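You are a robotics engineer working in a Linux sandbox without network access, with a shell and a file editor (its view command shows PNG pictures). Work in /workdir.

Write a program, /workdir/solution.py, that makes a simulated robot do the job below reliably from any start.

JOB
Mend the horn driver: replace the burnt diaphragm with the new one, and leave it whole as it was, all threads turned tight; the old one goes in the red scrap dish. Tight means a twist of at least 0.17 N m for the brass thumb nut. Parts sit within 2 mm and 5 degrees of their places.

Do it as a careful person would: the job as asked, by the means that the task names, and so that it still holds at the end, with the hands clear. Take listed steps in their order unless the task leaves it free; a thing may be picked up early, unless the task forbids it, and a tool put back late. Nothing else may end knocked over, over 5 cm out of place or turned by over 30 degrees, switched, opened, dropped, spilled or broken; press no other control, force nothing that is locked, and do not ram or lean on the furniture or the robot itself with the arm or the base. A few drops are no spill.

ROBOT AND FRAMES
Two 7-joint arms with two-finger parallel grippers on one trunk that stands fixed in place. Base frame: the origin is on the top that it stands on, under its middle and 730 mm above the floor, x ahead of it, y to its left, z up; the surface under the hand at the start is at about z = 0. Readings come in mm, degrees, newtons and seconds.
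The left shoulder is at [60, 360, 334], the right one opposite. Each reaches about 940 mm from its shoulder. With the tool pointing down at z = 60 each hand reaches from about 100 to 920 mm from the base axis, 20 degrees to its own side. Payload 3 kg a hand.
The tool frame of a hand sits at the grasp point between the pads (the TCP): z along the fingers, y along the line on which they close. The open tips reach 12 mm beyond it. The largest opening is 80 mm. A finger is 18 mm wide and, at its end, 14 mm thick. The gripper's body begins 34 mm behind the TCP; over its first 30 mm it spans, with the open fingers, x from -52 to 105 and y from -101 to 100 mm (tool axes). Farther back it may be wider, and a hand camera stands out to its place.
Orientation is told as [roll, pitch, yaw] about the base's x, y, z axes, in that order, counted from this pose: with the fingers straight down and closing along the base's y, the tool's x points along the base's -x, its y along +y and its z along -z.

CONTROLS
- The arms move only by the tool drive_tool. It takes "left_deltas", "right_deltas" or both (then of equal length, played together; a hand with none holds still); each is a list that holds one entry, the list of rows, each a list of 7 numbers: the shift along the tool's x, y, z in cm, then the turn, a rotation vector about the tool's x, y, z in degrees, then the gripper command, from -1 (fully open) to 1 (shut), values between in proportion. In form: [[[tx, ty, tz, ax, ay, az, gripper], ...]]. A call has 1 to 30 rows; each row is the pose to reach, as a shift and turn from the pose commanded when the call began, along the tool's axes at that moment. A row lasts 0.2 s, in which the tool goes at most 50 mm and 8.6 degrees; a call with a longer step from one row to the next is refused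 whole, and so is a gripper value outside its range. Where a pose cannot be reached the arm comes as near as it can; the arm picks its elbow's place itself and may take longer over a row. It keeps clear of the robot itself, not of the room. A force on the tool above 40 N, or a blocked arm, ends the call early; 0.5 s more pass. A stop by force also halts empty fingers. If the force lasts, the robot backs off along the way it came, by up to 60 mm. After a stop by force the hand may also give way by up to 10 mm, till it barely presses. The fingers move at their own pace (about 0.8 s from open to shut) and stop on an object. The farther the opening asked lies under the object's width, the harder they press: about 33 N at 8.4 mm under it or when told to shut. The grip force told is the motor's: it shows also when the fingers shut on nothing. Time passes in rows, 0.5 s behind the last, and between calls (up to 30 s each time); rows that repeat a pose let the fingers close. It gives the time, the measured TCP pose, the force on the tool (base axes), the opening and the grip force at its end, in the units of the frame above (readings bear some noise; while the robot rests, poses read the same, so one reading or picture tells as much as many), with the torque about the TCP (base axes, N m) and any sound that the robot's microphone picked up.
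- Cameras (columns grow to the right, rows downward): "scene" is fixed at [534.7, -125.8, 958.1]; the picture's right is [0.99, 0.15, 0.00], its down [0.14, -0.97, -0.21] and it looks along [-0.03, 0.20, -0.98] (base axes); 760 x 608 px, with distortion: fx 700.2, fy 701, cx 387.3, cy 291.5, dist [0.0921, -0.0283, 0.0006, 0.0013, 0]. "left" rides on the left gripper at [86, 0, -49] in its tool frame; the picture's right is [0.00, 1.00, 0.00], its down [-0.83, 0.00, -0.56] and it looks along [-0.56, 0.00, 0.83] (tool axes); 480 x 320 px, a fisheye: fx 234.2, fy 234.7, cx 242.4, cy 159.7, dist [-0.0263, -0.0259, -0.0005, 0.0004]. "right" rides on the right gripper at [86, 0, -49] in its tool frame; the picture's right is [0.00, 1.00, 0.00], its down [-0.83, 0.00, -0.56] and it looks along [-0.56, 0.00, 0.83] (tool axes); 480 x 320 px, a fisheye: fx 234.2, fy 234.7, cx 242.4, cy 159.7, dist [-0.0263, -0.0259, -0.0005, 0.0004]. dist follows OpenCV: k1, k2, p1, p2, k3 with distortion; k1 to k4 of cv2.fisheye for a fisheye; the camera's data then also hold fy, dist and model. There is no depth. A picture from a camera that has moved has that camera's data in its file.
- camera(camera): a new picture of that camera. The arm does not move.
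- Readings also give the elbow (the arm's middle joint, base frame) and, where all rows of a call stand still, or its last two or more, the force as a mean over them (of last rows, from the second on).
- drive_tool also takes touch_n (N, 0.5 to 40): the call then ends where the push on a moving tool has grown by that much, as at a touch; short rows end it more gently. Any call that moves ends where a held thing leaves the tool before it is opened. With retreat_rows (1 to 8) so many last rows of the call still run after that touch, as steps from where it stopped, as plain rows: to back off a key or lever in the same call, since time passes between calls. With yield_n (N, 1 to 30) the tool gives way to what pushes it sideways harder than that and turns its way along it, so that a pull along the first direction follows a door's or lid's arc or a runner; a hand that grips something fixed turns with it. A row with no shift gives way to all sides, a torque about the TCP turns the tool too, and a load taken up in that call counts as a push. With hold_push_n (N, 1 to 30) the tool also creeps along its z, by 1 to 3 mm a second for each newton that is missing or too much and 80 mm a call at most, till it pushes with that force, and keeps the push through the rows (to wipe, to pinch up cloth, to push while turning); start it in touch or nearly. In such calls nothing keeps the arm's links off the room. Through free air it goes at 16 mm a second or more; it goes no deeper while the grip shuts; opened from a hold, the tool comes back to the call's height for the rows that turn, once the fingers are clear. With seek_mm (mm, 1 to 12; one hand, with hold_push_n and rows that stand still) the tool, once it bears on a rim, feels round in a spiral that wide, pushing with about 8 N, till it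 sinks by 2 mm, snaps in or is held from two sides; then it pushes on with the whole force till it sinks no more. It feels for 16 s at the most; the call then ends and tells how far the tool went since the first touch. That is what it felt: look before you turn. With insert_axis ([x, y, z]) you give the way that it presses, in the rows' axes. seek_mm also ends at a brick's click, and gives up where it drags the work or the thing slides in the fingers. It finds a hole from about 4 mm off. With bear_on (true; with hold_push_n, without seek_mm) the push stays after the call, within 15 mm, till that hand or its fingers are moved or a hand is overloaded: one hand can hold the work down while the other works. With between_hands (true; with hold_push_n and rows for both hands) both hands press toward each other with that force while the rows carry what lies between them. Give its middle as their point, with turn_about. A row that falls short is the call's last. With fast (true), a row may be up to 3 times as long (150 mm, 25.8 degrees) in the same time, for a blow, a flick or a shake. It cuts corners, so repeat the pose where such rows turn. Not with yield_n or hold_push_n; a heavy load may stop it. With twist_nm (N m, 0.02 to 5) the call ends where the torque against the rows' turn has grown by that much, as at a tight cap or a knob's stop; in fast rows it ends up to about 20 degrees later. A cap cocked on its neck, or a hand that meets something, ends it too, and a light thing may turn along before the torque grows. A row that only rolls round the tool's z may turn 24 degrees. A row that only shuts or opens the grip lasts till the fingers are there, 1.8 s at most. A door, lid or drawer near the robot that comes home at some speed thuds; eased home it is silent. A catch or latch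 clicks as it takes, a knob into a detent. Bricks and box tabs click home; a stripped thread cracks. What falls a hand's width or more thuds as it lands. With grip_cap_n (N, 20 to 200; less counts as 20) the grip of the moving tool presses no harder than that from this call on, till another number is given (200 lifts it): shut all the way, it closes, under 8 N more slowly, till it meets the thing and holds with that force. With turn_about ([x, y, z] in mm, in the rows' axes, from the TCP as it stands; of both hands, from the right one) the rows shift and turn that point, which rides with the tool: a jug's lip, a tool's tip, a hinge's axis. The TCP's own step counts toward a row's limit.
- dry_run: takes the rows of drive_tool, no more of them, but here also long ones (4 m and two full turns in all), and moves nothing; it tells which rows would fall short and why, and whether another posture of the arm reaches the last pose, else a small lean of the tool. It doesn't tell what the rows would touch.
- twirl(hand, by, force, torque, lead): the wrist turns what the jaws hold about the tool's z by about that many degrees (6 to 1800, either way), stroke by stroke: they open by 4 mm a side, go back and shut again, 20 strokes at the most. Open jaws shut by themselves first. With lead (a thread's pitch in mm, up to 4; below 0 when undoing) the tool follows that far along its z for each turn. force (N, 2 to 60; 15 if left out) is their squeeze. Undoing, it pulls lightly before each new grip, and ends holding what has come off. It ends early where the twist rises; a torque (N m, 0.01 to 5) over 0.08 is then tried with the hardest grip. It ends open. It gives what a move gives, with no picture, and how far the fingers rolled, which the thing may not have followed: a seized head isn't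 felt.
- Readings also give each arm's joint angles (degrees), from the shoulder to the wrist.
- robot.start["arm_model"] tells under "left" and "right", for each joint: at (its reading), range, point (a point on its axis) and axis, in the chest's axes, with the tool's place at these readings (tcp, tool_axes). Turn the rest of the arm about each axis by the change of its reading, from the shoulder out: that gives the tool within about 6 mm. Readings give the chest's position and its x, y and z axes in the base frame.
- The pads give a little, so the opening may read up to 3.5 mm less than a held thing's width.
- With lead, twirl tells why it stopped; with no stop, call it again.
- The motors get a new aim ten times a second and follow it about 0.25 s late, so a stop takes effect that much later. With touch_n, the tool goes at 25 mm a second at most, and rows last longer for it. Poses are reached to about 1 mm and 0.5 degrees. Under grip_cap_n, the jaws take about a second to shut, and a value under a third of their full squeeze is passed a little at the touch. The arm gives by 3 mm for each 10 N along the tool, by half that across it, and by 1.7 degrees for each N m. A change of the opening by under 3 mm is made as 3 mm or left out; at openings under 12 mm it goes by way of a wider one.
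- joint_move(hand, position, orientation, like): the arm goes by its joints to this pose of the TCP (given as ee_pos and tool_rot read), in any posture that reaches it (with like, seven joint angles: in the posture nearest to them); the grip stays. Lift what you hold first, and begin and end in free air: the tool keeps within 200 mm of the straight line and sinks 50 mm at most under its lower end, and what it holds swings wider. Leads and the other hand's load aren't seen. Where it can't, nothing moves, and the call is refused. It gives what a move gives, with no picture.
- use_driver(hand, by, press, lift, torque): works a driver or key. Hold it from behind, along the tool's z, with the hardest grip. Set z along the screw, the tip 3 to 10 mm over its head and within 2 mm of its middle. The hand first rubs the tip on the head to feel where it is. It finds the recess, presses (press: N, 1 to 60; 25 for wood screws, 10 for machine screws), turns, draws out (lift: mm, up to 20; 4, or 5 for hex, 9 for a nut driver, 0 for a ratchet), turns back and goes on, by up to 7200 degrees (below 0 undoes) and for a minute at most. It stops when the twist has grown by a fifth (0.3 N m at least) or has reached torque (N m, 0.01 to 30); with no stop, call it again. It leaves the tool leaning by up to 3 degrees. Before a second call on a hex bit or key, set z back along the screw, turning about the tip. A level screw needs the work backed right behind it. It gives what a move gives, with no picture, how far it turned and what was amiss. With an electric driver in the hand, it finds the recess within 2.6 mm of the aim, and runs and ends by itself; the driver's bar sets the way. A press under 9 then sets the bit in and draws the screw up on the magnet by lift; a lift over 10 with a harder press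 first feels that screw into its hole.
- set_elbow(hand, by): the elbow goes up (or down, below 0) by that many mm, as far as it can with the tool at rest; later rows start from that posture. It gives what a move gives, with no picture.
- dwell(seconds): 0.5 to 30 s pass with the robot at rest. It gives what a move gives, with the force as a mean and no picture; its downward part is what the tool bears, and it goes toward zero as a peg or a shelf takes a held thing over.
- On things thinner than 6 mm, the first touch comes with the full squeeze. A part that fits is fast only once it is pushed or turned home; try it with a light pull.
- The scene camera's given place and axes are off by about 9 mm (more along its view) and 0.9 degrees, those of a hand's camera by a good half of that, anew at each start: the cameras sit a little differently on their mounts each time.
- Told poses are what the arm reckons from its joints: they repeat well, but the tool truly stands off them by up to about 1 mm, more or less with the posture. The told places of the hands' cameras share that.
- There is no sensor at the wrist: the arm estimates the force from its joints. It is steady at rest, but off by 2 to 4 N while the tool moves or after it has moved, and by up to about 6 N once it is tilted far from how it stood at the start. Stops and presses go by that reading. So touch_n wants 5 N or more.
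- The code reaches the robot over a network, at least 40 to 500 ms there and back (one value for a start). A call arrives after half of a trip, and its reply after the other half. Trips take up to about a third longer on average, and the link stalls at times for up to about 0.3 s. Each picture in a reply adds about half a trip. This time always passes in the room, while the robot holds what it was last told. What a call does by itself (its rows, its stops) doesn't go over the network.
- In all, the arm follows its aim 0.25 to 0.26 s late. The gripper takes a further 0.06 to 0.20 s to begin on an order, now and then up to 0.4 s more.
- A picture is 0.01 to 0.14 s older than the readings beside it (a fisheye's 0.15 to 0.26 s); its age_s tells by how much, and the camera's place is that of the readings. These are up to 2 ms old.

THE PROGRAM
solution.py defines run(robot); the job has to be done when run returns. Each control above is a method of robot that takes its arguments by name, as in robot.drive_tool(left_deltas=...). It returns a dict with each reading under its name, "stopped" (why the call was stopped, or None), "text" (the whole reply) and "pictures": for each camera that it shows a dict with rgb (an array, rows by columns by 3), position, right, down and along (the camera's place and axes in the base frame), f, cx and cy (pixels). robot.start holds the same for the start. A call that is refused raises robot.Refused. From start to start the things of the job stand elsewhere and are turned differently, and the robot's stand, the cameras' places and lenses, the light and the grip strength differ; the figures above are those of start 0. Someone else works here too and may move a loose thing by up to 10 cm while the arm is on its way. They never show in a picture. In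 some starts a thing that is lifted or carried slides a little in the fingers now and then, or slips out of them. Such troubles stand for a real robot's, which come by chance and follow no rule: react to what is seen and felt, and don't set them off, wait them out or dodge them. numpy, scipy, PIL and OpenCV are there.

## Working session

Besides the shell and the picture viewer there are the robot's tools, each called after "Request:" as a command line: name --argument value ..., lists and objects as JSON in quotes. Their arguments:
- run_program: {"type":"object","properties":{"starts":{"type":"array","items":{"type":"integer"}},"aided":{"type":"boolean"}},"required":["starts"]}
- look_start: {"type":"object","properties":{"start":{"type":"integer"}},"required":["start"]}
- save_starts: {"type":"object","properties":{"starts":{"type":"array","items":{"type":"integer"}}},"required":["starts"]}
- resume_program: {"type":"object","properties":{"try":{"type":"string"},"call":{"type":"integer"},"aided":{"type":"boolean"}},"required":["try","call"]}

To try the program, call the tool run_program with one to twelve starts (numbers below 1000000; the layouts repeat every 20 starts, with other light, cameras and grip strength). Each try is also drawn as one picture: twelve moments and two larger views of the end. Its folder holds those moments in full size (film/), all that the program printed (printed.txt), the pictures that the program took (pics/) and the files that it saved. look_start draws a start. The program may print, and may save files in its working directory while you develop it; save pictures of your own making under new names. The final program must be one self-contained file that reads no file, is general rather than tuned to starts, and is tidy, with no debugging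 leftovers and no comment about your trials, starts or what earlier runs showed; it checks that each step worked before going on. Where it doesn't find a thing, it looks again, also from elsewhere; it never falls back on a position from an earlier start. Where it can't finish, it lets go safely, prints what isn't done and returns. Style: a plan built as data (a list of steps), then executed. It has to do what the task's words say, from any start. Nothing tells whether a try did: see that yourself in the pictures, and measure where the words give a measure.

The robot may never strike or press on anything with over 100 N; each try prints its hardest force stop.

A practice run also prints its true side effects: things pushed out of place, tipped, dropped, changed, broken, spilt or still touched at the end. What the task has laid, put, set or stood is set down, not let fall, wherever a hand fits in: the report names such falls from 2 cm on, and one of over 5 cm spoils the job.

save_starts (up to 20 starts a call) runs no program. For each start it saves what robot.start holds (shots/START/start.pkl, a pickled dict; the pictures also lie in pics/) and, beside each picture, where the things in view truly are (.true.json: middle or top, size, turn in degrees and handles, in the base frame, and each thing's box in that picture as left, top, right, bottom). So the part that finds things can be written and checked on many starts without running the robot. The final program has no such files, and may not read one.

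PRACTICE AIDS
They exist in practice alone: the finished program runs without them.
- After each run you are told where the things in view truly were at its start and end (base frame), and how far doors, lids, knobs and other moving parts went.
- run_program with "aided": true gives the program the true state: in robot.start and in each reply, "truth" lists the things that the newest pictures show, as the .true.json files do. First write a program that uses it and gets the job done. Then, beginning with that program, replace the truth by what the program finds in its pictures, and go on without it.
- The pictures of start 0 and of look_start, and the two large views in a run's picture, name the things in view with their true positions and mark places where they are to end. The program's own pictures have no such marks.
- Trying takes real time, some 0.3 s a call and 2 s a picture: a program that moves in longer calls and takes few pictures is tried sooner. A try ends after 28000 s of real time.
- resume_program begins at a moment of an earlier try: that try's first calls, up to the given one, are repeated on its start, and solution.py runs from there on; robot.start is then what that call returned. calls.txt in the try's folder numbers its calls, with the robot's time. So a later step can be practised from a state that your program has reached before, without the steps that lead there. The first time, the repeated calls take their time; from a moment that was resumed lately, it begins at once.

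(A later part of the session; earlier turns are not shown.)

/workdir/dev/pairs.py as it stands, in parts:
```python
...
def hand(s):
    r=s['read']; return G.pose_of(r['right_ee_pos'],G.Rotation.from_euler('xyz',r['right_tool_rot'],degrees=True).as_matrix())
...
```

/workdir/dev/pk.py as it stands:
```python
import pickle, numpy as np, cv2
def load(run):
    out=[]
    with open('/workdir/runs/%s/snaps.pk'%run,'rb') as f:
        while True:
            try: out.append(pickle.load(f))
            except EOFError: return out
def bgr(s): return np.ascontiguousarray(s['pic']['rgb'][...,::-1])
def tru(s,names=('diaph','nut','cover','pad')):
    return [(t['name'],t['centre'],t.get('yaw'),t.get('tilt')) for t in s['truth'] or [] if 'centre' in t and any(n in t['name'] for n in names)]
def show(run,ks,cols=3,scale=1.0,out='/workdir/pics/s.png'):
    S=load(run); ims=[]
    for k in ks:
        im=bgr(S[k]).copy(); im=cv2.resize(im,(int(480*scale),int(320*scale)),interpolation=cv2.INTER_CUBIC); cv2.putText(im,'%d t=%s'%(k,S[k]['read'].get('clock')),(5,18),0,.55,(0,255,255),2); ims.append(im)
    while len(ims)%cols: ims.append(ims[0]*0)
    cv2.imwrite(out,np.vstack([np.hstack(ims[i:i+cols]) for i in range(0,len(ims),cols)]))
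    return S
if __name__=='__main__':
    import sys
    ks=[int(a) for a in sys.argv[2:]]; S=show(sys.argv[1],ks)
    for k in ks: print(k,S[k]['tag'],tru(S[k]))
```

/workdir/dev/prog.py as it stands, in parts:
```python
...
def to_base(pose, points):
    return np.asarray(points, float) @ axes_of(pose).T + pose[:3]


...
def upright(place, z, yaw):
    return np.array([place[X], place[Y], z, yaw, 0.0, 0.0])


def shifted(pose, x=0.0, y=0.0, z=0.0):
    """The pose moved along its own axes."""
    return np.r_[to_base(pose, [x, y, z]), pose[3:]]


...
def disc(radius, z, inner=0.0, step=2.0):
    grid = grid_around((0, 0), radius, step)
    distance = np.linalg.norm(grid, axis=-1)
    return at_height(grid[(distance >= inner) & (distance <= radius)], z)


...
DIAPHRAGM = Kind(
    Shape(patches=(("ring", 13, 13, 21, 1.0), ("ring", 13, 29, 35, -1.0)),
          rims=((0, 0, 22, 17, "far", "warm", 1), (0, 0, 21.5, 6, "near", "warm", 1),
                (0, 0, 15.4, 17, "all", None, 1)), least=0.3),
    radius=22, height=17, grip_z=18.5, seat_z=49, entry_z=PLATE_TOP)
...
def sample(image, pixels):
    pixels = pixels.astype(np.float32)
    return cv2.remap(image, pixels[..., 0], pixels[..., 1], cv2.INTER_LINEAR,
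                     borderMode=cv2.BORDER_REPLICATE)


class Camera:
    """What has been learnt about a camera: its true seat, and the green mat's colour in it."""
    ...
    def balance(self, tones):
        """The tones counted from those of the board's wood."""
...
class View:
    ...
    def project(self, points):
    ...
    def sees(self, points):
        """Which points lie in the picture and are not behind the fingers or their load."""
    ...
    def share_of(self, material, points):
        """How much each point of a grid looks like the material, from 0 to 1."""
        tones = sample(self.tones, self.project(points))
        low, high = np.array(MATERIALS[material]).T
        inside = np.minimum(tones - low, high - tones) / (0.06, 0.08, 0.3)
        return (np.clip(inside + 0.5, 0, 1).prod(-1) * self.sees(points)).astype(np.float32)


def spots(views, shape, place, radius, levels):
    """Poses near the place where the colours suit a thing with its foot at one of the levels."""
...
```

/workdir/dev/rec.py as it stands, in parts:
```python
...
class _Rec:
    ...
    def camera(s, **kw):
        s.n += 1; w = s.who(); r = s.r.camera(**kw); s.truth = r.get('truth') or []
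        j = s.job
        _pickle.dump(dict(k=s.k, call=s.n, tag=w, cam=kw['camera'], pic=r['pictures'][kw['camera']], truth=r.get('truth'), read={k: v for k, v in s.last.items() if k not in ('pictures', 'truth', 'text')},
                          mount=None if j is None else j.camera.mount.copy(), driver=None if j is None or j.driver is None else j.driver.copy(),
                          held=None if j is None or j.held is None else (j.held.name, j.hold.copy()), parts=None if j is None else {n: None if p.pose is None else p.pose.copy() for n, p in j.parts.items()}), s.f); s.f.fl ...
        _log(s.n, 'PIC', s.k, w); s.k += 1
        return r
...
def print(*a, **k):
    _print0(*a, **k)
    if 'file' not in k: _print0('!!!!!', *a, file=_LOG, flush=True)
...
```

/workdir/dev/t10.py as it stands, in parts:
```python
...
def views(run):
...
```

Request:
run_program --starts '[41,43,44,45,46,47,48,49,50,52,53,55]' --aided true

```text
start 41: the program ran to its end; ended at 581 s after 262 calls; force stops 0; side effects: none; picture: runs/012_start41/film.png
truly, at the start (base frame, mm): new diaphragm middle [605.0, -13.0, 9.0], turned 69.0 degrees; driver cover middle [417.0, 7.0, 67.0], turned 45.0 degrees; brass thumb nut middle [390.0, -21.0, 86.0], turned 45.0 degrees; brass thumb nut middle [445.0, 35.0, 86.0], turned 45.0 degrees; red scrap dish top [575.0, 158.0, 13.0], turned 45.0 degrees; red scrap dish middle [575.0, 158.0, 20.0], turned 45.0 degrees; orange cloth middle [492.0, 518.0, 19.0], its own corners [[582.0, 475.0, 1.0], [563.0, 558.0, 1.0], [448.0, 513.0, 23.0], [507.0, 464.0, 1.0]], 22% lying open; horn driver leaflet middle [272.0, 269.0, 133.0], turned 52.0 degrees; horn driver magnet middle [417.0, 7.0, 51.0], turned 45.0 degrees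; driver repair board middle [421.0, 3.0, 8.0], turned 45.0 degrees
truly, at the end (base frame, mm): new diaphragm middle [605.0, -13.0, 9.0], turned 69.0 degrees; felt pad middle [352.0, -102.0, 15.0], turned 45.0 degrees; driver cover middle [285.0, -55.0, 21.0], turned 45.0 degrees; brass thumb nut middle [371.0, -166.0, 16.0], turned -60.0 degrees; brass thumb nut middle [401.0, -140.0, 16.0], turned -62.0 degrees; burnt diaphragm middle [573.0, 155.0, 22.0], turned 44.0 degrees; red scrap dish top [574.0, 157.0, 13.0], turned 45.0 degrees; red scrap dish middle [574.0, 157.0, 20.0], turned 45.0 degrees; horn driver magnet middle [416.0, 6.0, 51.0], turned 45.0 degrees; driver repair board middle [419.0, 3.0, 8.0], turned 45.0 degrees; horn driver leaflet middle [272.0, 269.0, 133.0], turned 52.0 degrees; orange cloth middle [492.0, 518.0, 19.0], its own corners [[582.0, 475.0, 1.0], [563.0, 558.0, 1.0], [448.0, 513.0, 23.0], [507.0, 464.0, 1.0]], 22% lying open
seat new diaphragm: the new diaphragm was not found
seat new diaphragm: the new diaphragm was not found
seat new diaphragm: the new diaphragm was not found
seat new diaphragm: the new diaphragm was not found
seat new diaphragm: the new diaphragm was not found
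Not done: seat new diaphragm, seat felt pad, centre felt pad, seat cover, seat near nut, tighten near nut, seat far nut, tighten far nut, inspect burnt diaphragm

start 43: the program ran to its end; ended at 1018 s after 394 calls; force stops 0; side effects: none; picture: runs/012_start43/film.png
truly, at the start (base frame, mm): new diaphragm middle [582.0, 19.0, 18.0], turned 65.0 degrees; driver cover middle [417.0, 7.0, 67.0], turned 45.0 degrees; brass thumb nut middle [390.0, -21.0, 86.0], turned 45.0 degrees; brass thumb nut middle [445.0, 35.0, 86.0], turned 45.0 degrees; red scrap dish top [509.0, 145.0, 13.0], turned -145.0 degrees; red scrap dish middle [509.0, 145.0, 20.0], turned -145.0 degrees; horn driver magnet middle [417.0, 7.0, 51.0], turned 45.0 degrees; driver repair board middle [421.0, 3.0, 8.0], turned 45.0 degrees; horn driver leaflet middle [247.0, 231.0, 133.0], turned 33.0 degrees; orange cloth middle [491.0, 519.0, 19.0], its own corners [[582.0, 476.0, 1.0], [563.0, 558.0, 1.0], [447.0, 513.0, 23.0], [507.0, 464.0, 1.0]], 22% lying open
truly, at the end (base frame, mm): new diaphragm middle [414.0, 6.0, 58.0], turned 94.0 degrees; driver cover middle [414.0, 6.0, 67.0], turned 45.0 degrees; brass thumb nut middle [386.0, -22.0, 86.0], turned -80.0 degrees; brass thumb nut middle [442.0, 33.0, 86.0], turned -80.0 degrees; burnt diaphragm middle [505.0, 143.0, 22.0], turned 35.0 degrees; red scrap dish top [506.0, 144.0, 13.0], turned -145.0 degrees; horn driver magnet middle [414.0, 6.0, 51.0], turned 45.0 degrees; driver repair board middle [418.0, 2.0, 8.0], turned 45.0 degrees; red scrap dish middle [506.0, 144.0, 20.0], turned -145.0 degrees; horn driver leaflet middle [247.0, 231.0, 133.0], turned 33.0 degrees; orange cloth middle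 [491.0, 519.0, 19.0], its own corners [[582.0, 476.0, 1.0], [563.0, 558.0, 1.0], [447.0, 513.0, 23.0], [507.0, 464.0, 1.0]], 22% lying open
seat cover: the hand did not get where it was sent
The horn driver is mended.

start 44: the program ran to its end; ended at 1277 s after 466 calls; force stops 0; side effects: none; picture: runs/012_start44/film.png
truly, at the start (base frame, mm): new diaphragm middle [593.0, 27.0, 18.0], turned 54.0 degrees; driver cover middle [417.0, 7.0, 67.0], turned 45.0 degrees; brass thumb nut middle [390.0, -21.0, 86.0], turned 45.0 degrees; brass thumb nut middle [445.0, 35.0, 86.0], turned 45.0 degrees; red scrap dish top [575.0, 158.0, 13.0], turned 45.0 degrees; red scrap dish middle [575.0, 158.0, 20.0], turned 45.0 degrees; horn driver magnet middle [417.0, 7.0, 51.0], turned 45.0 degrees; driver repair board middle [421.0, 3.0, 8.0], turned 45.0 degrees; orange cloth middle [492.0, 518.0, 19.0], its own corners [[582.0, 475.0, 1.0], [563.0, 558.0, 1.0], [448.0, 513.0, 23.0], [507.0, 464.0, 1.0]], 22% lying open
truly, at the end (base frame, mm): new diaphragm middle [416.0, 8.0, 58.0], turned 91.0 degrees; driver cover middle [416.0, 7.0, 67.0], turned 45.0 degrees; brass thumb nut middle [388.0, -20.0, 86.0], turned -77.0 degrees; brass thumb nut middle [443.0, 35.0, 86.0], turned -88.0 degrees; burnt diaphragm middle [574.0, 159.0, 22.0], turned 44.0 degrees; red scrap dish top [574.0, 158.0, 13.0], turned 45.0 degrees; horn driver magnet middle [416.0, 8.0, 51.0], turned 45.0 degrees; driver repair board middle [420.0, 4.0, 8.0], turned 45.0 degrees; horn driver leaflet middle [227.0, 229.0, 133.0], turned 40.0 degrees; red scrap dish middle [574.0, 158.0, 20.0], turned 45.0 degrees; orange cloth middle [492.0, 518.0, 19.0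], its own corners [[582.0, 475.0, 1.0], [563.0, 558.0, 1.0], [448.0, 513.0, 23.0], [507.0, 464.0, 1.0]], 22% lying open
park near nut: the near nut slipped out of the fingers
park far nut: the far nut slipped out of the fingers
seat felt pad: the felt pad does not go into its place
The horn driver is mended.

start 45: the program ran to its end; ended at 1083 s after 445 calls; force stops 0; side effects: none; picture: runs/012_start45/film.png
truly, at the start (base frame, mm): new diaphragm middle [627.0, 35.0, 10.0], turned -65.0 degrees; driver cover middle [417.0, 7.0, 67.0], turned 45.0 degrees; brass thumb nut middle [390.0, -21.0, 86.0], turned 45.0 degrees; brass thumb nut middle [445.0, 35.0, 86.0], turned 45.0 degrees; red scrap dish top [575.0, 158.0, 13.0], turned 45.0 degrees; red scrap dish middle [575.0, 158.0, 20.0], turned 45.0 degrees; orange cloth middle [491.0, 519.0, 19.0], its own corners [[582.0, 476.0, 1.0], [563.0, 558.0, 1.0], [447.0, 513.0, 23.0], [507.0, 464.0, 1.0]], 22% lying open; horn driver leaflet middle [232.0, 254.0, 133.0], turned 43.0 degrees; horn driver magnet middle [417.0, 7.0, 51.0], turned 45.0 degrees; driver repair board middle [421.0, 4.0, 8.0], turned 45.0 degrees
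truly, at the end (base frame, mm): new diaphragm middle [419.0, 8.0, 58.0], turned 26.0 degrees; driver cover middle [419.0, 7.0, 67.0], turned 45.0 degrees; brass thumb nut middle [391.0, -20.0, 86.0], turned -77.0 degrees; brass thumb nut middle [446.0, 35.0, 86.0], turned -77.0 degrees; burnt diaphragm middle [574.0, 158.0, 22.0], turned 45.0 degrees; red scrap dish top [576.0, 158.0, 13.0], turned 45.0 degrees; horn driver magnet middle [419.0, 8.0, 51.0], turned 45.0 degrees; driver repair board middle [422.0, 4.0, 8.0], turned 45.0 degrees; red scrap dish middle [576.0, 158.0, 20.0], turned 45.0 degrees; horn driver leaflet middle [232.0, 254.0, 133.0], turned 43.0 degrees; orange cloth middle [491.0, 519.0, 19.0], its own corners [[582.0, 476.0, 1.0], [563.0, 558.0, 1.0], [447.0, 513.0, 23.0], [507.0, 464.0, 1.0]], 22% lying open
seat cover: the cover is no longer where it was
The horn driver is mended.

start 46: the program ran to its end; ended at 1172 s after 473 calls; force stops 1, the hardest at 40 N; side effects: none; picture: runs/012_start46/film.png
truly, at the start (base frame, mm): new diaphragm middle [618.0, 13.0, 9.0], turned -175.0 degrees; driver cover middle [417.0, 7.0, 67.0], turned 45.0 degrees; brass thumb nut middle [390.0, -21.0, 86.0], turned 45.0 degrees; brass thumb nut middle [445.0, 35.0, 86.0], turned 45.0 degrees; red scrap dish top [575.0, 158.0, 13.0], turned 45.0 degrees; red scrap dish middle [575.0, 158.0, 20.0], turned 45.0 degrees; horn driver magnet middle [417.0, 7.0, 51.0], turned 45.0 degrees; orange cloth middle [492.0, 518.0, 19.0], its own corners [[582.0, 475.0, 1.0], [563.0, 558.0, 1.0], [448.0, 513.0, 23.0], [507.0, 464.0, 1.0]], 22% lying open; driver repair board middle [421.0, 3.0, 8.0], turned 45.0 degrees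; horn driver leaflet middle [201.0, 218.0, 133.0], turned 45.0 degrees
truly, at the end (base frame, mm): new diaphragm middle [418.0, 8.0, 58.0], turned -99.0 degrees; driver cover middle [418.0, 8.0, 67.0], turned 45.0 degrees; brass thumb nut middle [390.0, -19.0, 86.0], turned -80.0 degrees; brass thumb nut middle [445.0, 36.0, 86.0], turned -100.0 degrees; burnt diaphragm middle [576.0, 158.0, 22.0], turned 54.0 degrees; red scrap dish top [576.0, 158.0, 13.0], turned 45.0 degrees; horn driver magnet middle [418.0, 8.0, 51.0], turned 45.0 degrees; driver repair board middle [421.0, 4.0, 8.0], turned 45.0 degrees; red scrap dish middle [576.0, 158.0, 20.0], turned 45.0 degrees; horn driver leaflet middle [201.0, 218.0, 133.0], turned 45.0 degrees; orange cloth middle [492.0, 518.0, 19.0], its own corners [[582.0, 475.0, 1.0], [563.0, 558.0, 1.0], [448.0, 513.0, 23.0], [507.0, 464.0, 1.0]], 22% lying open
park far nut: the far nut slipped out of the fingers
park felt pad: the felt pad slipped out of the fingers
seat cover: the cover is no longer where it was
The horn driver is mended.

start 47: the program ran to its end; ended at 972 s after 441 calls; force stops 0; side effects: none; picture: runs/012_start47/film.png
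truly, at the start (base frame, mm): new diaphragm middle [598.0, -10.0, 9.0], turned -20.0 degrees; driver cover middle [417.0, 7.0, 67.0], turned 45.0 degrees; brass thumb nut middle [390.0, -21.0, 86.0], turned 45.0 degrees; brass thumb nut middle [445.0, 35.0, 86.0], turned 45.0 degrees; red scrap dish top [575.0, 158.0, 13.0], turned 45.0 degrees; red scrap dish middle [575.0, 158.0, 20.0], turned 45.0 degrees; horn driver leaflet middle [272.0, 261.0, 133.0], turned 58.0 degrees; horn driver magnet middle [417.0, 7.0, 51.0], turned 45.0 degrees; driver repair board middle [421.0, 3.0, 8.0], turned 45.0 degrees; orange cloth middle [492.0, 518.0, 19.0], its own corners [[582.0, 475.0, 1.0], [563.0, 558.0, 1.0], [448.0, 513.0, 23.0], [507.0, 464.0, 1.0]], 22% lying open
truly, at the end (base frame, mm): new diaphragm middle [412.0, 2.0, 58.0], turned -140.0 degrees; driver cover middle [413.0, 2.0, 67.0], turned 44.0 degrees; brass thumb nut middle [385.0, -25.0, 86.0], turned -84.0 degrees; brass thumb nut middle [440.0, 30.0, 86.0], turned -86.0 degrees; burnt diaphragm middle [569.0, 151.0, 22.0], turned 45.0 degrees; red scrap dish top [570.0, 153.0, 13.0], turned 45.0 degrees; horn driver magnet middle [413.0, 2.0, 51.0], turned 45.0 degrees; driver repair board middle [416.0, -1.0, 8.0], turned 45.0 degrees; red scrap dish middle [570.0, 153.0, 20.0], turned 45.0 degrees; horn driver leaflet middle [272.0, 261.0, 133.0], turned 58.0 degrees; orange cloth middle [492.0, 518.0, 19.0], its own corners [[582.0, 475.0, 1.0], [563.0, 558.0, 1.0], [448.0, 513.0, 23.0], [507.0, 464.0, 1.0]], 22% lying open
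The horn driver is mended.

start 48: the program ran to its end; ended at 1067 s after 470 calls; force stops 0; side effects: none; picture: runs/012_start48/film.png
truly, at the start (base frame, mm): new diaphragm middle [619.0, -1.0, 9.0], turned 14.0 degrees; driver cover middle [417.0, 7.0, 67.0], turned 45.0 degrees; brass thumb nut middle [390.0, -21.0, 86.0], turned 45.0 degrees; brass thumb nut middle [445.0, 35.0, 86.0], turned 45.0 degrees; red scrap dish top [530.0, 158.0, 13.0], turned 1.0 degrees; horn driver leaflet middle [264.0, 284.0, 133.0], turned 53.0 degrees; red scrap dish middle [530.0, 158.0, 20.0], turned 1.0 degrees; horn driver magnet middle [417.0, 7.0, 51.0], turned 45.0 degrees; orange cloth middle [492.0, 518.0, 19.0], its own corners [[582.0, 475.0, 1.0], [563.0, 558.0, 1.0], [448.0, 513.0, 23.0], [507.0, 464.0, 1.0]], 22% lying open; driver repair board middle [421.0, 3.0, 8.0], turned 45.0 degrees
truly, at the end (base frame, mm): new diaphragm middle [417.0, 6.0, 58.0], turned 73.0 degrees; driver cover middle [418.0, 6.0, 67.0], turned 45.0 degrees; brass thumb nut middle [390.0, -21.0, 86.0], turned 102.0 degrees; brass thumb nut middle [445.0, 34.0, 86.0], turned -78.0 degrees; burnt diaphragm middle [528.0, 156.0, 22.0], turned 0.0 degrees; red scrap dish top [531.0, 158.0, 13.0], turned 1.0 degrees; horn driver magnet middle [418.0, 6.0, 51.0], turned 45.0 degrees; driver repair board middle [421.0, 3.0, 8.0], turned 45.0 degrees; red scrap dish middle [531.0, 158.0, 20.0], turned 1.0 degrees; horn driver leaflet middle [264.0, 284.0, 133.0], turned 53.0 degrees; orange cloth middle [492.0, 518.0, 19.0], its own corners [[582.0, 475.0, 1.0], [563.0, 558.0, 1.0], [448.0, 513.0, 23.0], [507.0, 464.0, 1.0]], 22% lying open
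park near nut: the near nut slipped out of the fingers
park cover: the cover slipped out of the fingers
seat cover: the cover does not go into its place
The horn driver is mended.

start 49: the program ran to its end; ended at 943 s after 412 calls; force stops 1, the hardest at 40 N; side effects: none; picture: runs/012_start49/film.png
truly, at the start (base frame, mm): new diaphragm middle [566.0, 33.0, 18.0], turned 4.0 degrees; driver cover middle [417.0, 7.0, 67.0], turned 45.0 degrees; brass thumb nut middle [390.0, -21.0, 86.0], turned 45.0 degrees; brass thumb nut middle [445.0, 35.0, 86.0], turned 45.0 degrees; red scrap dish top [575.0, 158.0, 13.0], turned 45.0 degrees; red scrap dish middle [575.0, 158.0, 20.0], turned 45.0 degrees; orange cloth middle [492.0, 518.0, 19.0], its own corners [[582.0, 475.0, 1.0], [563.0, 558.0, 1.0], [448.0, 513.0, 23.0], [507.0, 464.0, 1.0]], 22% lying open; horn driver magnet middle [417.0, 7.0, 51.0], turned 45.0 degrees; driver repair board middle [421.0, 3.0, 8.0], turned 45.0 degrees; horn driver leaflet middle [260.0, 276.0, 133.0], turned 46.0 degrees
truly, at the end (base frame, mm): new diaphragm middle [417.0, 8.0, 58.0], turned -131.0 degrees; driver cover middle [418.0, 7.0, 67.0], turned 45.0 degrees; brass thumb nut middle [390.0, -20.0, 86.0], turned -83.0 degrees; brass thumb nut middle [445.0, 35.0, 86.0], turned -89.0 degrees; burnt diaphragm middle [574.0, 156.0, 22.0], turned 45.0 degrees; red scrap dish top [575.0, 158.0, 13.0], turned 45.0 degrees; horn driver magnet middle [418.0, 7.0, 51.0], turned 45.0 degrees; driver repair board middle [421.0, 4.0, 8.0], turned 45.0 degrees; red scrap dish middle [575.0, 158.0, 20.0], turned 45.0 degrees; horn driver leaflet middle [260.0, 276.0, 133.0], turned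 46.0 degrees; orange cloth middle [492.0, 518.0, 19.0], its own corners [[582.0, 475.0, 1.0], [563.0, 558.0, 1.0], [448.0, 513.0, 23.0], [507.0, 464.0, 1.0]], 22% lying open
The horn driver is mended.

start 50: the program ran to its end; ended at 243 s after 128 calls; force stops 0; side effects: none; picture: runs/012_start50/film.png
truly, at the start (base frame, mm): new diaphragm middle [617.0, 47.0, 18.0], turned -121.0 degrees; driver cover middle [417.0, 7.0, 67.0], turned 45.0 degrees; brass thumb nut middle [390.0, -21.0, 86.0], turned 45.0 degrees; brass thumb nut middle [445.0, 35.0, 86.0], turned 45.0 degrees; red scrap dish top [543.0, 157.0, 13.0], turned 113.0 degrees; orange cloth middle [492.0, 518.0, 19.0], its own corners [[582.0, 475.0, 1.0], [563.0, 558.0, 1.0], [448.0, 513.0, 23.0], [507.0, 464.0, 1.0]], 22% lying open; red scrap dish middle [543.0, 157.0, 20.0], turned 113.0 degrees; horn driver magnet middle [417.0, 7.0, 51.0], turned 45.0 degrees; driver repair board middle [421.0, 3.0, 8.0], turned 45.0 degrees; horn driver leaflet middle [187.0, 195.0, 133.0], turned 44.0 degrees
truly, at the end (base frame, mm): new diaphragm middle [614.0, 48.0, 18.0], turned -121.0 degrees; driver cover middle [415.0, 7.0, 67.0], turned 45.0 degrees; brass thumb nut middle [626.0, -17.0, 7.0], turned -58.0 degrees; brass thumb nut middle [442.0, 35.0, 86.0], turned 45.0 degrees; red scrap dish top [540.0, 158.0, 13.0], turned 114.0 degrees; red scrap dish middle [540.0, 158.0, 20.0], turned 114.0 degrees; horn driver magnet middle [415.0, 7.0, 51.0], turned 45.0 degrees; driver repair board middle [419.0, 4.0, 8.0], turned 45.0 degrees; orange cloth middle [492.0, 518.0, 19.0], its own corners [[582.0, 475.0, 1.0], [563.0, 558.0, 1.0], [448.0, 513.0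, 23.0], [507.0, 464.0, 1.0]], 22% lying open
park near nut: there is no bare place for the near nut
park near nut: there is no bare place for the near nut
park near nut: there is no bare place for the near nut
park near nut: there is no bare place for the near nut
park near nut: there is no bare place for the near nut
Not done: park near nut, unscrew far nut, park far nut, park cover, park felt pad, scrap burnt diaphragm, seat new diaphragm, seat felt pad, centre felt pad, seat cover, seat near nut, tighten near nut, seat far nut, tighten far nut, inspect burnt diaphragm

start 52: the program ran to its end; ended at 1051 s after 473 calls; force stops 0; side effects: none; picture: runs/012_start52/film.png
truly, at the start (base frame, mm): new diaphragm middle [593.0, 3.0, 13.0], turned 78.0 degrees; driver cover middle [417.0, 7.0, 67.0], turned 45.0 degrees; brass thumb nut middle [390.0, -21.0, 86.0], turned 45.0 degrees; brass thumb nut middle [445.0, 35.0, 86.0], turned 45.0 degrees; red scrap dish top [510.0, 149.0, 13.0], turned 129.0 degrees; red scrap dish middle [510.0, 149.0, 20.0], turned 129.0 degrees; orange cloth middle [491.0, 519.0, 19.0], its own corners [[582.0, 476.0, 1.0], [563.0, 558.0, 1.0], [447.0, 513.0, 23.0], [507.0, 464.0, 1.0]], 22% lying open; horn driver leaflet middle [221.0, 213.0, 133.0], turned 36.0 degrees; horn driver magnet middle [417.0, 7.0, 51.0], turned 45.0 degrees; driver repair board middle [421.0, 4.0, 8.0], turned 45.0 degrees
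truly, at the end (base frame, mm): new diaphragm middle [416.0, 6.0, 58.0], turned 179.0 degrees; driver cover middle [416.0, 5.0, 67.0], turned 45.0 degrees; brass thumb nut middle [388.0, -22.0, 86.0], turned -79.0 degrees; brass thumb nut middle [444.0, 33.0, 86.0], turned -125.0 degrees; burnt diaphragm middle [507.0, 148.0, 22.0], turned 129.0 degrees; red scrap dish top [509.0, 148.0, 13.0], turned 129.0 degrees; horn driver magnet middle [416.0, 6.0, 51.0], turned 45.0 degrees; driver repair board middle [420.0, 2.0, 8.0], turned 45.0 degrees; red scrap dish middle [509.0, 148.0, 20.0], turned 129.0 degrees; horn driver leaflet middle [221.0, 213.0, 133.0], turned 36.0 degrees; orange cloth middle [491.0, 519.0, 19.0], its own corners [[582.0, 476.0, 1.0], [563.0, 558.0, 1.0], [447.0, 513.0, 23.0], [507.0, 464.0, 1.0]], 22% lying open
seat felt pad: the felt pad slipped out of the fingers
seat far nut: the far nut is no longer where it was
The horn driver is mended.

start 53: the program ran to its end; ended at 1038 s after 499 calls; force stops 0; side effects: none; picture: runs/012_start53/film.png
truly, at the start (base frame, mm): new diaphragm middle [551.0, 25.0, 18.0], turned 90.0 degrees; driver cover middle [417.0, 7.0, 67.0], turned 45.0 degrees; brass thumb nut middle [390.0, -21.0, 86.0], turned 45.0 degrees; brass thumb nut middle [445.0, 35.0, 86.0], turned 45.0 degrees; red scrap dish top [575.0, 158.0, 13.0], turned 45.0 degrees; horn driver magnet middle [417.0, 7.0, 51.0], turned 45.0 degrees; driver repair board middle [421.0, 3.0, 8.0], turned 45.0 degrees; red scrap dish middle [575.0, 158.0, 20.0], turned 45.0 degrees; orange cloth middle [492.0, 518.0, 19.0], its own corners [[582.0, 475.0, 1.0], [563.0, 558.0, 1.0], [448.0, 513.0,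 23.0], [507.0, 464.0, 1.0]], 22% lying open
truly, at the end (base frame, mm): new diaphragm middle [417.0, 7.0, 58.0], turned -27.0 degrees; driver cover middle [416.0, 7.0, 67.0], turned 45.0 degrees; brass thumb nut middle [389.0, -21.0, 86.0], turned 30.0 degrees; brass thumb nut middle [403.0, -138.0, 16.0], turned -60.0 degrees; burnt diaphragm middle [576.0, 157.0, 22.0], turned 45.0 degrees; red scrap dish top [575.0, 158.0, 13.0], turned 45.0 degrees; horn driver magnet middle [417.0, 7.0, 51.0], turned 45.0 degrees; driver repair board middle [421.0, 4.0, 8.0], turned 45.0 degrees; red scrap dish middle [575.0, 158.0, 20.0], turned 45.0 degrees; horn driver leaflet middle [210.0, 224.0, 133.0], turned 35.0 degrees; orange cloth middle [492.0, 518.0, 19.0], its own corners [[582.0, 475.0, 1.0], [563.0, 558.0, 1.0], [448.0, 513.0, 23.0], [507.0, 464.0, 1.0]], 22% lying open
park near nut: the near nut slipped out of the fingers
park near nut: the near nut slipped out of the fingers
park near nut: the near nut slipped out of the fingers
park felt pad: the felt pad slipped out of the fingers
seat near nut: the near nut does not sit in its place
seat near nut: the near nut does not sit in its place
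seat near nut: the near nut does not sit in its place
seat near nut: the near nut does not sit in its place
seat near nut: the near nut does not sit in its place
Not done: seat near nut, tighten near nut, seat far nut, tighten far nut, inspect burnt diaphragm

start 55: the program ran to its end; ended at 1051 s after 417 calls; force stops 0; side effects: none; picture: runs/012_start55/film.png
truly, at the start (base frame, mm): new diaphragm middle [637.0, 49.0, 13.0], turned 77.0 degrees; driver cover middle [417.0, 7.0, 67.0], turned 45.0 degrees; brass thumb nut middle [390.0, -21.0, 86.0], turned 45.0 degrees; brass thumb nut middle [445.0, 35.0, 86.0], turned 45.0 degrees; red scrap dish top [511.0, 152.0, 13.0], turned -143.0 degrees; red scrap dish middle [511.0, 152.0, 20.0], turned -143.0 degrees; orange cloth middle [491.0, 519.0, 19.0], its own corners [[582.0, 476.0, 1.0], [563.0, 558.0, 1.0], [447.0, 513.0, 23.0], [507.0, 464.0, 1.0]], 22% lying open; horn driver magnet middle [417.0, 7.0, 51.0], turned 45.0 degrees; driver repair board middle [421.0, 4.0, 8.0], turned 45.0 degrees; horn driver leaflet middle [238.0, 261.0, 133.0], turned 36.0 degrees
truly, at the end (base frame, mm): new diaphragm middle [415.0, 8.0, 58.0], turned 169.0 degrees; driver cover middle [415.0, 8.0, 67.0], turned 45.0 degrees; brass thumb nut middle [388.0, -20.0, 86.0], turned -79.0 degrees; brass thumb nut middle [443.0, 35.0, 86.0], turned -81.0 degrees; burnt diaphragm middle [511.0, 153.0, 22.0], turned 37.0 degrees; red scrap dish top [510.0, 152.0, 13.0], turned -143.0 degrees; horn driver magnet middle [415.0, 8.0, 51.0], turned 45.0 degrees; driver repair board middle [419.0, 4.0, 8.0], turned 45.0 degrees; red scrap dish middle [510.0, 152.0, 20.0], turned -143.0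 degrees; horn driver leaflet middle [238.0, 261.0, 133.0], turned 36.0 degrees; orange cloth middle [491.0, 519.0, 19.0], its own corners [[582.0, 476.0, 1.0], [563.0, 558.0, 1.0], [447.0, 513.0, 23.0], [507.0, 464.0, 1.0]], 22% lying open
tighten far nut: row 19 steps farther than a row can; nothing moved
The horn driver is mended.
```

```bash
cd /workdir; grep -n -E "=====|PIC|!!!!!|FOUND" runs/012_start41/log.txt | sed -n '/seat new/,$p' | cut -c1-110 | head -16; echo; grep -E "PIC|!!!!!|FOUND|DRIVER" runs/012_start50/log.txt | cut -c1-150 | head -20; echo; grep -E "!!!!!|FOUND.*nut|=====|HELD.*nut" runs/012_start53/log.txt | cut -c1-190
```

```text
184:===== seat new diaphragm real 1036
186:162 PIC 32 seat>_find>find>search>likely_places>look>snap
188:164 PIC 33 seat>_find>find>search>views_of>look>snap
190:166 PIC 34 seat>_find>find>search>views_of>look>snap
193:169 PIC 35 seat>_find>find>search>likely_places>look>snap
196:172 PIC 36 seat>_find>find>search>likely_places>look>snap
198:174 PIC 37 seat>_find>find>search>likely_places>look>snap
200:176 PIC 38 seat>_find>find>search>likely_places>look>snap
203:179 PIC 39 seat>_find>find>search>likely_places>look>snap
204:!!!!! seat new diaphragm: the new diaphragm was not found
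207:182 PIC 40 seat>_find>find>search>likely_places>look>snap
209:184 PIC 41 seat>_find>find>search>views_of>look>snap
211:186 PIC 42 seat>_find>find>search>views_of>look>snap
213:188 PIC 43 seat>_find>find>search>likely_places>look>snap
215:190 PIC 44 seat>_find>find>search>likely_places>look>snap
217:192 PIC 45 seat>_find>find>search>likely_places>look>snap

5 PIC 0 survey
7 PIC 1 survey>look>snap
9 PIC 2 survey>look>snap
11 PIC 3 survey>look>snap
13 PIC 4 survey>look>snap
15 PIC 5 survey>look>snap
17 PIC 6 survey>look>snap
    DRIVER [416.6, 6.8, 0.3, 45.2, 0.0, 0.0] ([417.0, 7.0, 51.0], 45.0) mount [2.0, 2.1, 1.2, 0.2, 0.6, -0.6]
19 PIC 7 unscrew>_find>find>search>views_of>look>snap
21 PIC 8 unscrew>_find>find>search>views_of>look>snap
    FOUND s=0.96 c=0.99 near nut [389.3, -20.9, 79.3, 45.2, 0.0, 0.0] | err [-0.7, 0.1, 0.3] true [390.0, -21.0, 86.0] yaw 45.0 tilt 0
24 PIC 9 unscrew>reach_for>snap
40 PIC 10 park>lay_aside>look_before>look>snap
42 PIC 11 park>lay_aside>look_before>look>snap
45 PIC 12 park>lay_aside>look_before>look>snap
48 PIC 13 park>lay_aside>look_before>look>snap
50 PIC 14 park>lay_aside>look_before>look>snap
52 PIC 15 park>lay_aside>look_before>look>snap
!!!!! park near nut: there is no bare place for the near nut
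54 PIC 16 park>lay_aside>look_before>look>snap

===== survey real 0
===== unscrew near nut real 61
    FOUND s=0.98 c=1.00 near nut [389.8, -20.2, 79.3, 45.2, 0.0, 0.0] | err [-0.2, 0.8, 0.3] true [390.0, -21.0, 86.0] yaw 45.0 tilt 0
===== park near nut real 344
!!!!! park near nut: the near nut slipped out of the fingers
    FOUND s=0.90 c=0.98 near nut [408.2, -108.7, 6.6, 160.3, 0.0, 0.0] | err [0.2, 0.3, -2.4] true [408.0, -109.0, 16.0] yaw 23.0 tilt 180
!!!!! park near nut: the near nut slipped out of the fingers
    FOUND s=0.94 c=0.99 near nut [389.8, -144.3, 6.6, 45.3, 0.0, 0.0] | err [-0.2, -0.3, -2.4] true [390.0, -144.0, 16.0] yaw 6.0 tilt 180
!!!!! park near nut: the near nut slipped out of the fingers
    FOUND s=0.90 c=1.00 near nut [389.9, -143.8, 6.3, 45.0, 0.0, 0.0] | err [-0.1, 0.2, -2.7] true [390.0, -144.0, 16.0] yaw -1.0 tilt 180
===== unscrew far nut real 639
    FOUND s=0.90 c=1.00 far nut [445.0, 35.1, 79.3, 45.1, 0.0, 0.0] | err [0.0, 0.1, 0.3] true [445.0, 35.0, 86.0] yaw 45.0 tilt 0
===== park far nut real 927
===== park cover real 999
===== park felt pad real 1096
!!!!! park felt pad: the felt pad slipped out of the fingers
===== scrap burnt diaphragm real 1268
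===== seat new diaphragm real 1411
===== seat felt pad real 1601
===== centre felt pad real 1755
===== seat cover real 1833
===== seat near nut real 1981
    FOUND s=0.94 c=0.99 near nut [370.1, -163.8, 5.3, 45.2, 0.0, 0.0] | err [0.1, 0.2, -3.7] true [370.0, -164.0, 16.0] yaw -1.0 tilt 180
    HELD near nut [438.0, 28.7, 120.1, 45.4, -0.0, 0.0] | err [0.0, -0.3, -3.9] true [438.0, 29.0, 131.0] yaw 0.0 tilt 180
    FOUND s=0.68 c=0.93 near nut [389.3, -20.2, 75.8, 45.2, 0.0, 0.0] | err [0.3, -0.2, -3.2] true [389.0, -20.0, 86.0] yaw 0.0 tilt 180
!!!!! seat near nut: the near nut does not sit in its place
    FOUND s=0.66 c=0.94 near nut [389.4, -20.2, 76.0, 45.2, 0.0, 0.0] | err [0.4, -0.2, -3.0] true [389.0, -20.0, 86.0] yaw 0.0 tilt 180
    HELD near nut [438.1, 28.9, 120.7, 45.6, 0.2, 0.2] | err [0.1, -0.1, -3.3] true [438.0, 29.0, 131.0] yaw 0.0 tilt 180
    FOUND s=0.68 c=0.93 near nut [389.5, -20.1, 76.1, 45.2, 0.0, 0.0] | err [-0.5, -0.1, -2.9] true [390.0, -20.0, 86.0] yaw 0.0 tilt 180
!!!!! seat near nut: the near nut does not sit in its place
    FOUND s=0.70 c=0.92 near nut [389.7, -20.3, 76.0, 45.2, 0.0, 0.0] | err [-0.3, -0.3, -3.0] true [390.0, -20.0, 86.0] yaw 0.0 tilt 180
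    HELD near nut [437.8, 28.0, 119.5, 45.5, -0.4, -0.1] | err [-0.2, 0.1, -2.5] true [438.0, 28.0, 129.0] yaw 30.0 tilt 180
    FOUND s=0.70 c=0.92 near nut [389.8, -20.6, 75.7, 45.2, 0.0, 0.0] | err [-0.2, 0.4, -3.3] true [390.0, -21.0, 86.0] yaw 31.0 tilt 180
!!!!! seat near nut: the near nut does not sit in its place
    FOUND s=0.68 c=0.93 near nut [389.9, -20.3, 75.6, 45.2, 0.0, 0.0] | err [-0.1, 0.7, -3.4] true [390.0, -21.0, 86.0] yaw 31.0 tilt 180
    HELD near nut [437.3, 29.0, 119.7, 45.1, -0.2, 0.1] | err [0.3, 0.0, -3.3] true [437.0, 29.0, 130.0] yaw 60.0 tilt 180
    FOUND s=0.68 c=0.92 near nut [388.9, -19.7, 75.8, 44.9, 0.0, 0.0] | err [-0.1, 0.3, -3.2] true [389.0, -20.0, 86.0] yaw 60.0 tilt 180
!!!!! seat near nut: the near nut does not sit in its place
    FOUND s=0.68 c=0.95 near nut [388.8, -19.7, 75.6, 44.9, 0.0, 0.0] | err [-0.2, 0.3, -3.4] true [389.0, -20.0, 86.0] yaw 60.0 tilt 180
    HELD near nut [437.4, 29.0, 118.9, 45.2, -0.1, 0.2] | err [0.4, -0.0, -3.1] true [437.0, 29.0, 129.0] yaw 31.0 tilt 180
    FOUND s=0.72 c=0.92 near nut [389.1, -21.1, 75.7, 44.9, -5.4, -3.3] | err [-0.3, 0.6, -3.3] true [389.0, -21.0, 86.0] yaw 30.0 tilt 180
!!!!! seat near nut: the near nut does not sit in its place
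!!!!! Not done: seat near nut, tighten near nut, seat far nut, tighten far nut, inspect burnt diaphragm
```

```bash
cd /workdir/dev; python3 - <<'E'
import pk,cv2,numpy as np
pk.show('012_start41',[32,35,36,37,38,39],out='/workdir/pics/a.png')
pk.show('012_start50',[10,11,13],out='/workdir/pics/b.png')
cv2.imwrite('/workdir/pics/s.png',np.vstack([cv2.imread('/workdir/pics/a.png'),cv2.imread('/workdir/pics/b.png')]))
import t10,prog as G
np.set_printoptions(precision=2,suppress=True)
S,V=t10.views('012_start41')
t=[t for t in S[32]['truth'] if 'new' in t['name']][0]; c=np.array(t['centre']); print(t)
for k in (32,35,36,37,38,39):
    v=V[k]; pts=G.to_base(G.upright(c,c[2]-8.5,0),G.disc(21,17,16.5,1))[None]
    print(k,v.sees(pts).mean(),np.median(G.sample(v.tones,v.project(pts))[0],axis=0),G.spots([v],G.DIAPHRAGM.shape,G.upright(c,0,0),30,[9]),v.camera.mat)
del S,V
S,V=t10.views('012_start50')
for k in range(10,16):
    v=V[k]; spot=G.shifted(G.upright(v.hand,0,v.hand[3]),x=-30); pts=G.to_base(spot,G.disc(20,4))[None]
    print(k,v.sees(pts).mean(),np.percentile(G.sample(v.tones,v.project(pts))[0],[10,50,90],axis=0).T.tolist().__repr__()[:0],np.median(G.sample(v.tones,v.project(pts))[0],axis=0),v.share_of('wood',pts).mean(),v.share_of('mat',pts).mean(),v.camera.mat)
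E
```

```text
{'name': 'new diaphragm', 'centre': [605.0, -13.0, 9.0], 'size': [44.0, 44.0, 17.0], 'yaw': 69.0, 'tilt': 0, 'foot_top_z': [0.0, 17.0]}
32 1.0 [ 0.44 -0.04 -0.25] [array([594., -12.,   9.,   0.,   0.,   0.])] [0.   0.34 4.6 ]
35 0.724609375 [ 0.38 -0.11 -0.2 ] [] [0.   0.34 4.6 ]
36 1.0 [ 0.36 -0.09 -0.31] [array([592., -16.,   9.,   0.,   0.,   0.])] [0.   0.34 4.6 ]
37 1.0 [ 0.49 -0.01 -0.23] [array([602., -10.,   9.,   0.,   0.,   0.])] [0.   0.34 4.6 ]
38 0.0 [-0.3  -0.18 -0.74] [] [0.   0.34 4.6 ]
39 1.0 [ 0.41 -0.05 -0.29] [array([612.,  -6.,   9.,   0.,   0.,   0.])] [0.   0.34 4.6 ]
10 1.0  [ 0.15  0.11 -0.17] 0.0 0.0 [-0.05  0.32  4.5 ]
11 1.0  [ 0.17  0.13 -0.27] 0.0 0.0 [-0.05  0.32  4.5 ]
12 1.0  [ 0.2   0.11 -0.29] 0.0 0.0 [-0.05  0.32  4.5 ]
13 1.0  [-0.21 -0.08 -0.7 ] 0.0 0.0 [-0.05  0.32  4.5 ]
14 1.0  [-0.2  -0.09 -0.61] 0.0 0.0 [-0.05  0.32  4.5 ]
15 1.0  [-0.21 -0.1  -0.57] 0.0 0.00049537694 [-0.05  0.32  4.5 ]
```

View /workdir/pics/s.png

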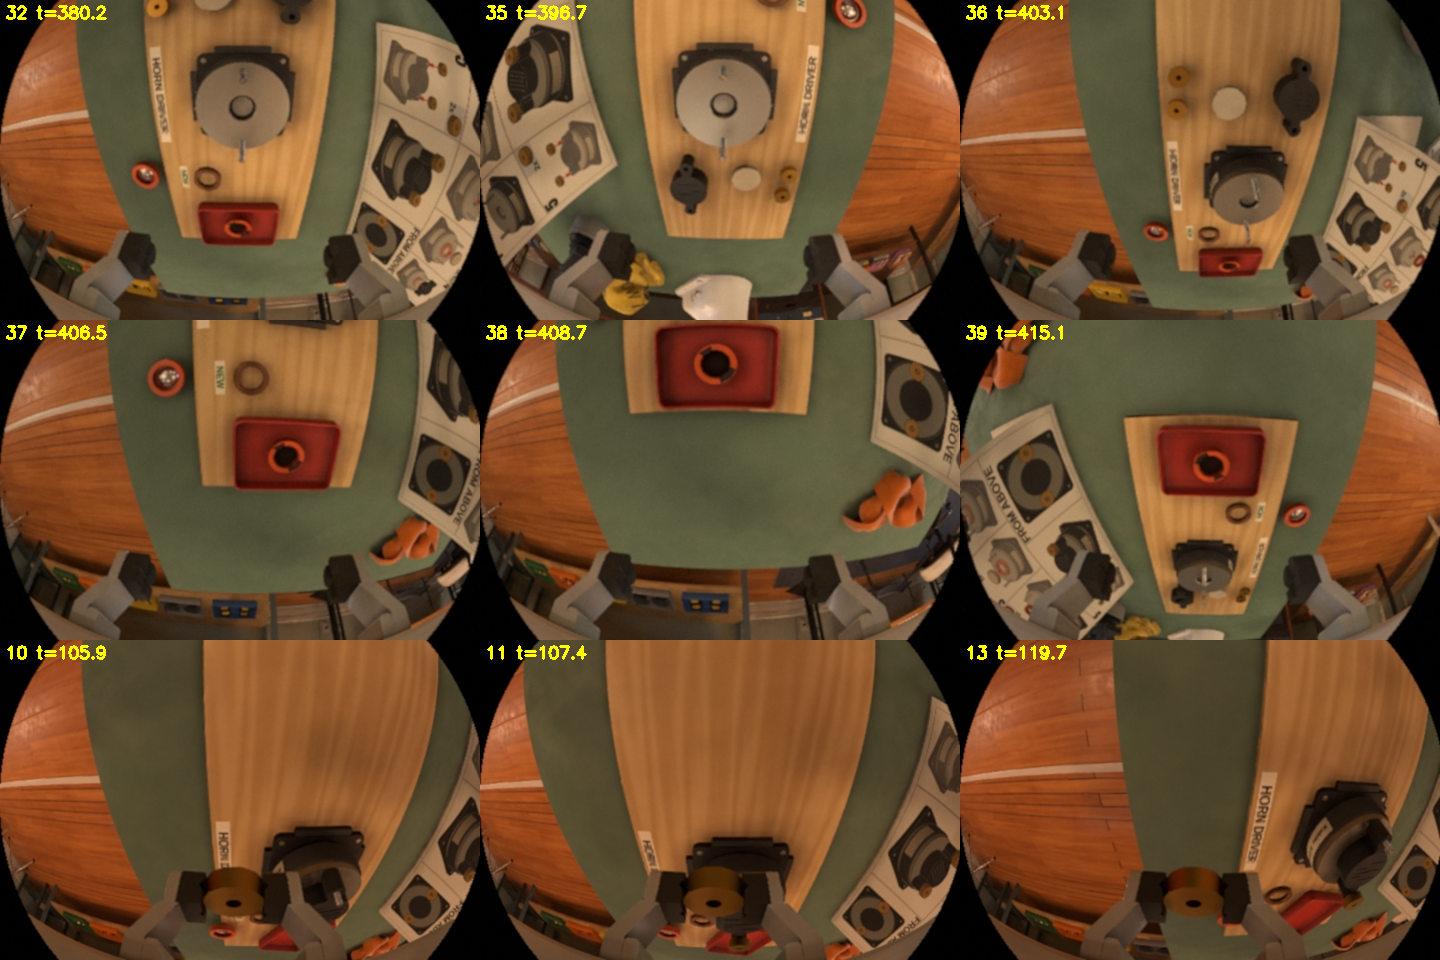

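```bash
cd /workdir/dev; cat > t32.py <<'E'
import pk,glob,os,pickle,numpy as np,cv2
import prog as G
np.set_printoptions(precision=2,suppress=True,linewidth=170)
def tones(pic):
    rgb=cv2.GaussianBlur(pic['rgb'].astype(np.float32),(0,0),0.6); r,g,b=np.log(rgb+5).transpose(2,0,1)
    return np.dstack([r-g,g-b,np.log(rgb.mean(2)+5)])
def greenest(t):
    some=t[::3,::3].reshape(-1,3); lit=some[(some[:,1]>0)&(some[:,2]>3.3)]
    m=np.median(lit[lit[:,0]<np.percentile(lit[:,0],15)],axis=0)
    for w in (.1,.07,.07):
        a=np.linalg.norm(some[:,:2]-m[:2],axis=1)<w; m=np.median(some[a],axis=0)
    return m,a.mean()
items=[]
for r in sorted(glob.glob('../runs/0[01]*/snaps.pk')):
    f=open(r,'rb'); a=pickle.load(f); b=pickle.load(f)
    if a['cam']=='scene': items+= [(r[8:19],'scene',a['pic']),(r[8:19],'right',b['pic'])]
for r in sorted(glob.glob('../shots/*/start.pkl')):
    s=pickle.load(open(r,'rb')); items+=[(r[9:-10],c,p) for c,p in s['pictures'].items()]
R={}
for n,c,p in items:
    t=tones(p); m,a=greenest(t); cam=G.Camera(); cam.balance(t); R.setdefault(c,[]).append(np.r_[m,a])
    if np.linalg.norm(cam.mat[:2]-m[:2])>0.02: print(n,c,m,round(a,2),cam.mat)
for c in R: A=np.array(R[c]); print(c,len(A),A.mean(0),A.std(0),A.min(0),A.max(0))
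E
python3 t32.py
```

```text
012_start50 right [0.1  0.41 4.33] 0.23 [-0.05  0.32  4.5 ]
1 right [-0.03  0.29  4.78] 0.06 [0.   0.36 4.35]
109 scene [-0.14  0.19  4.68] 0.18 [-0.1   0.28  4.42]
scene 74 [-0.05  0.3   4.54  0.29] [0.03 0.04 0.14 0.05] [-0.14  0.19  4.25  0.15] [0.03 0.44 4.98 0.41]
right 74 [-0.04  0.32  4.46  0.17] [0.03 0.03 0.15 0.04] [-0.12  0.18  4.01  0.06] [0.1  0.41 4.8  0.23]
left 40 [-0.05  0.31  4.61  0.29] [0.04 0.04 0.12 0.04] [-0.12  0.2   4.38  0.17] [0.04 0.37 4.85 0.35]
```

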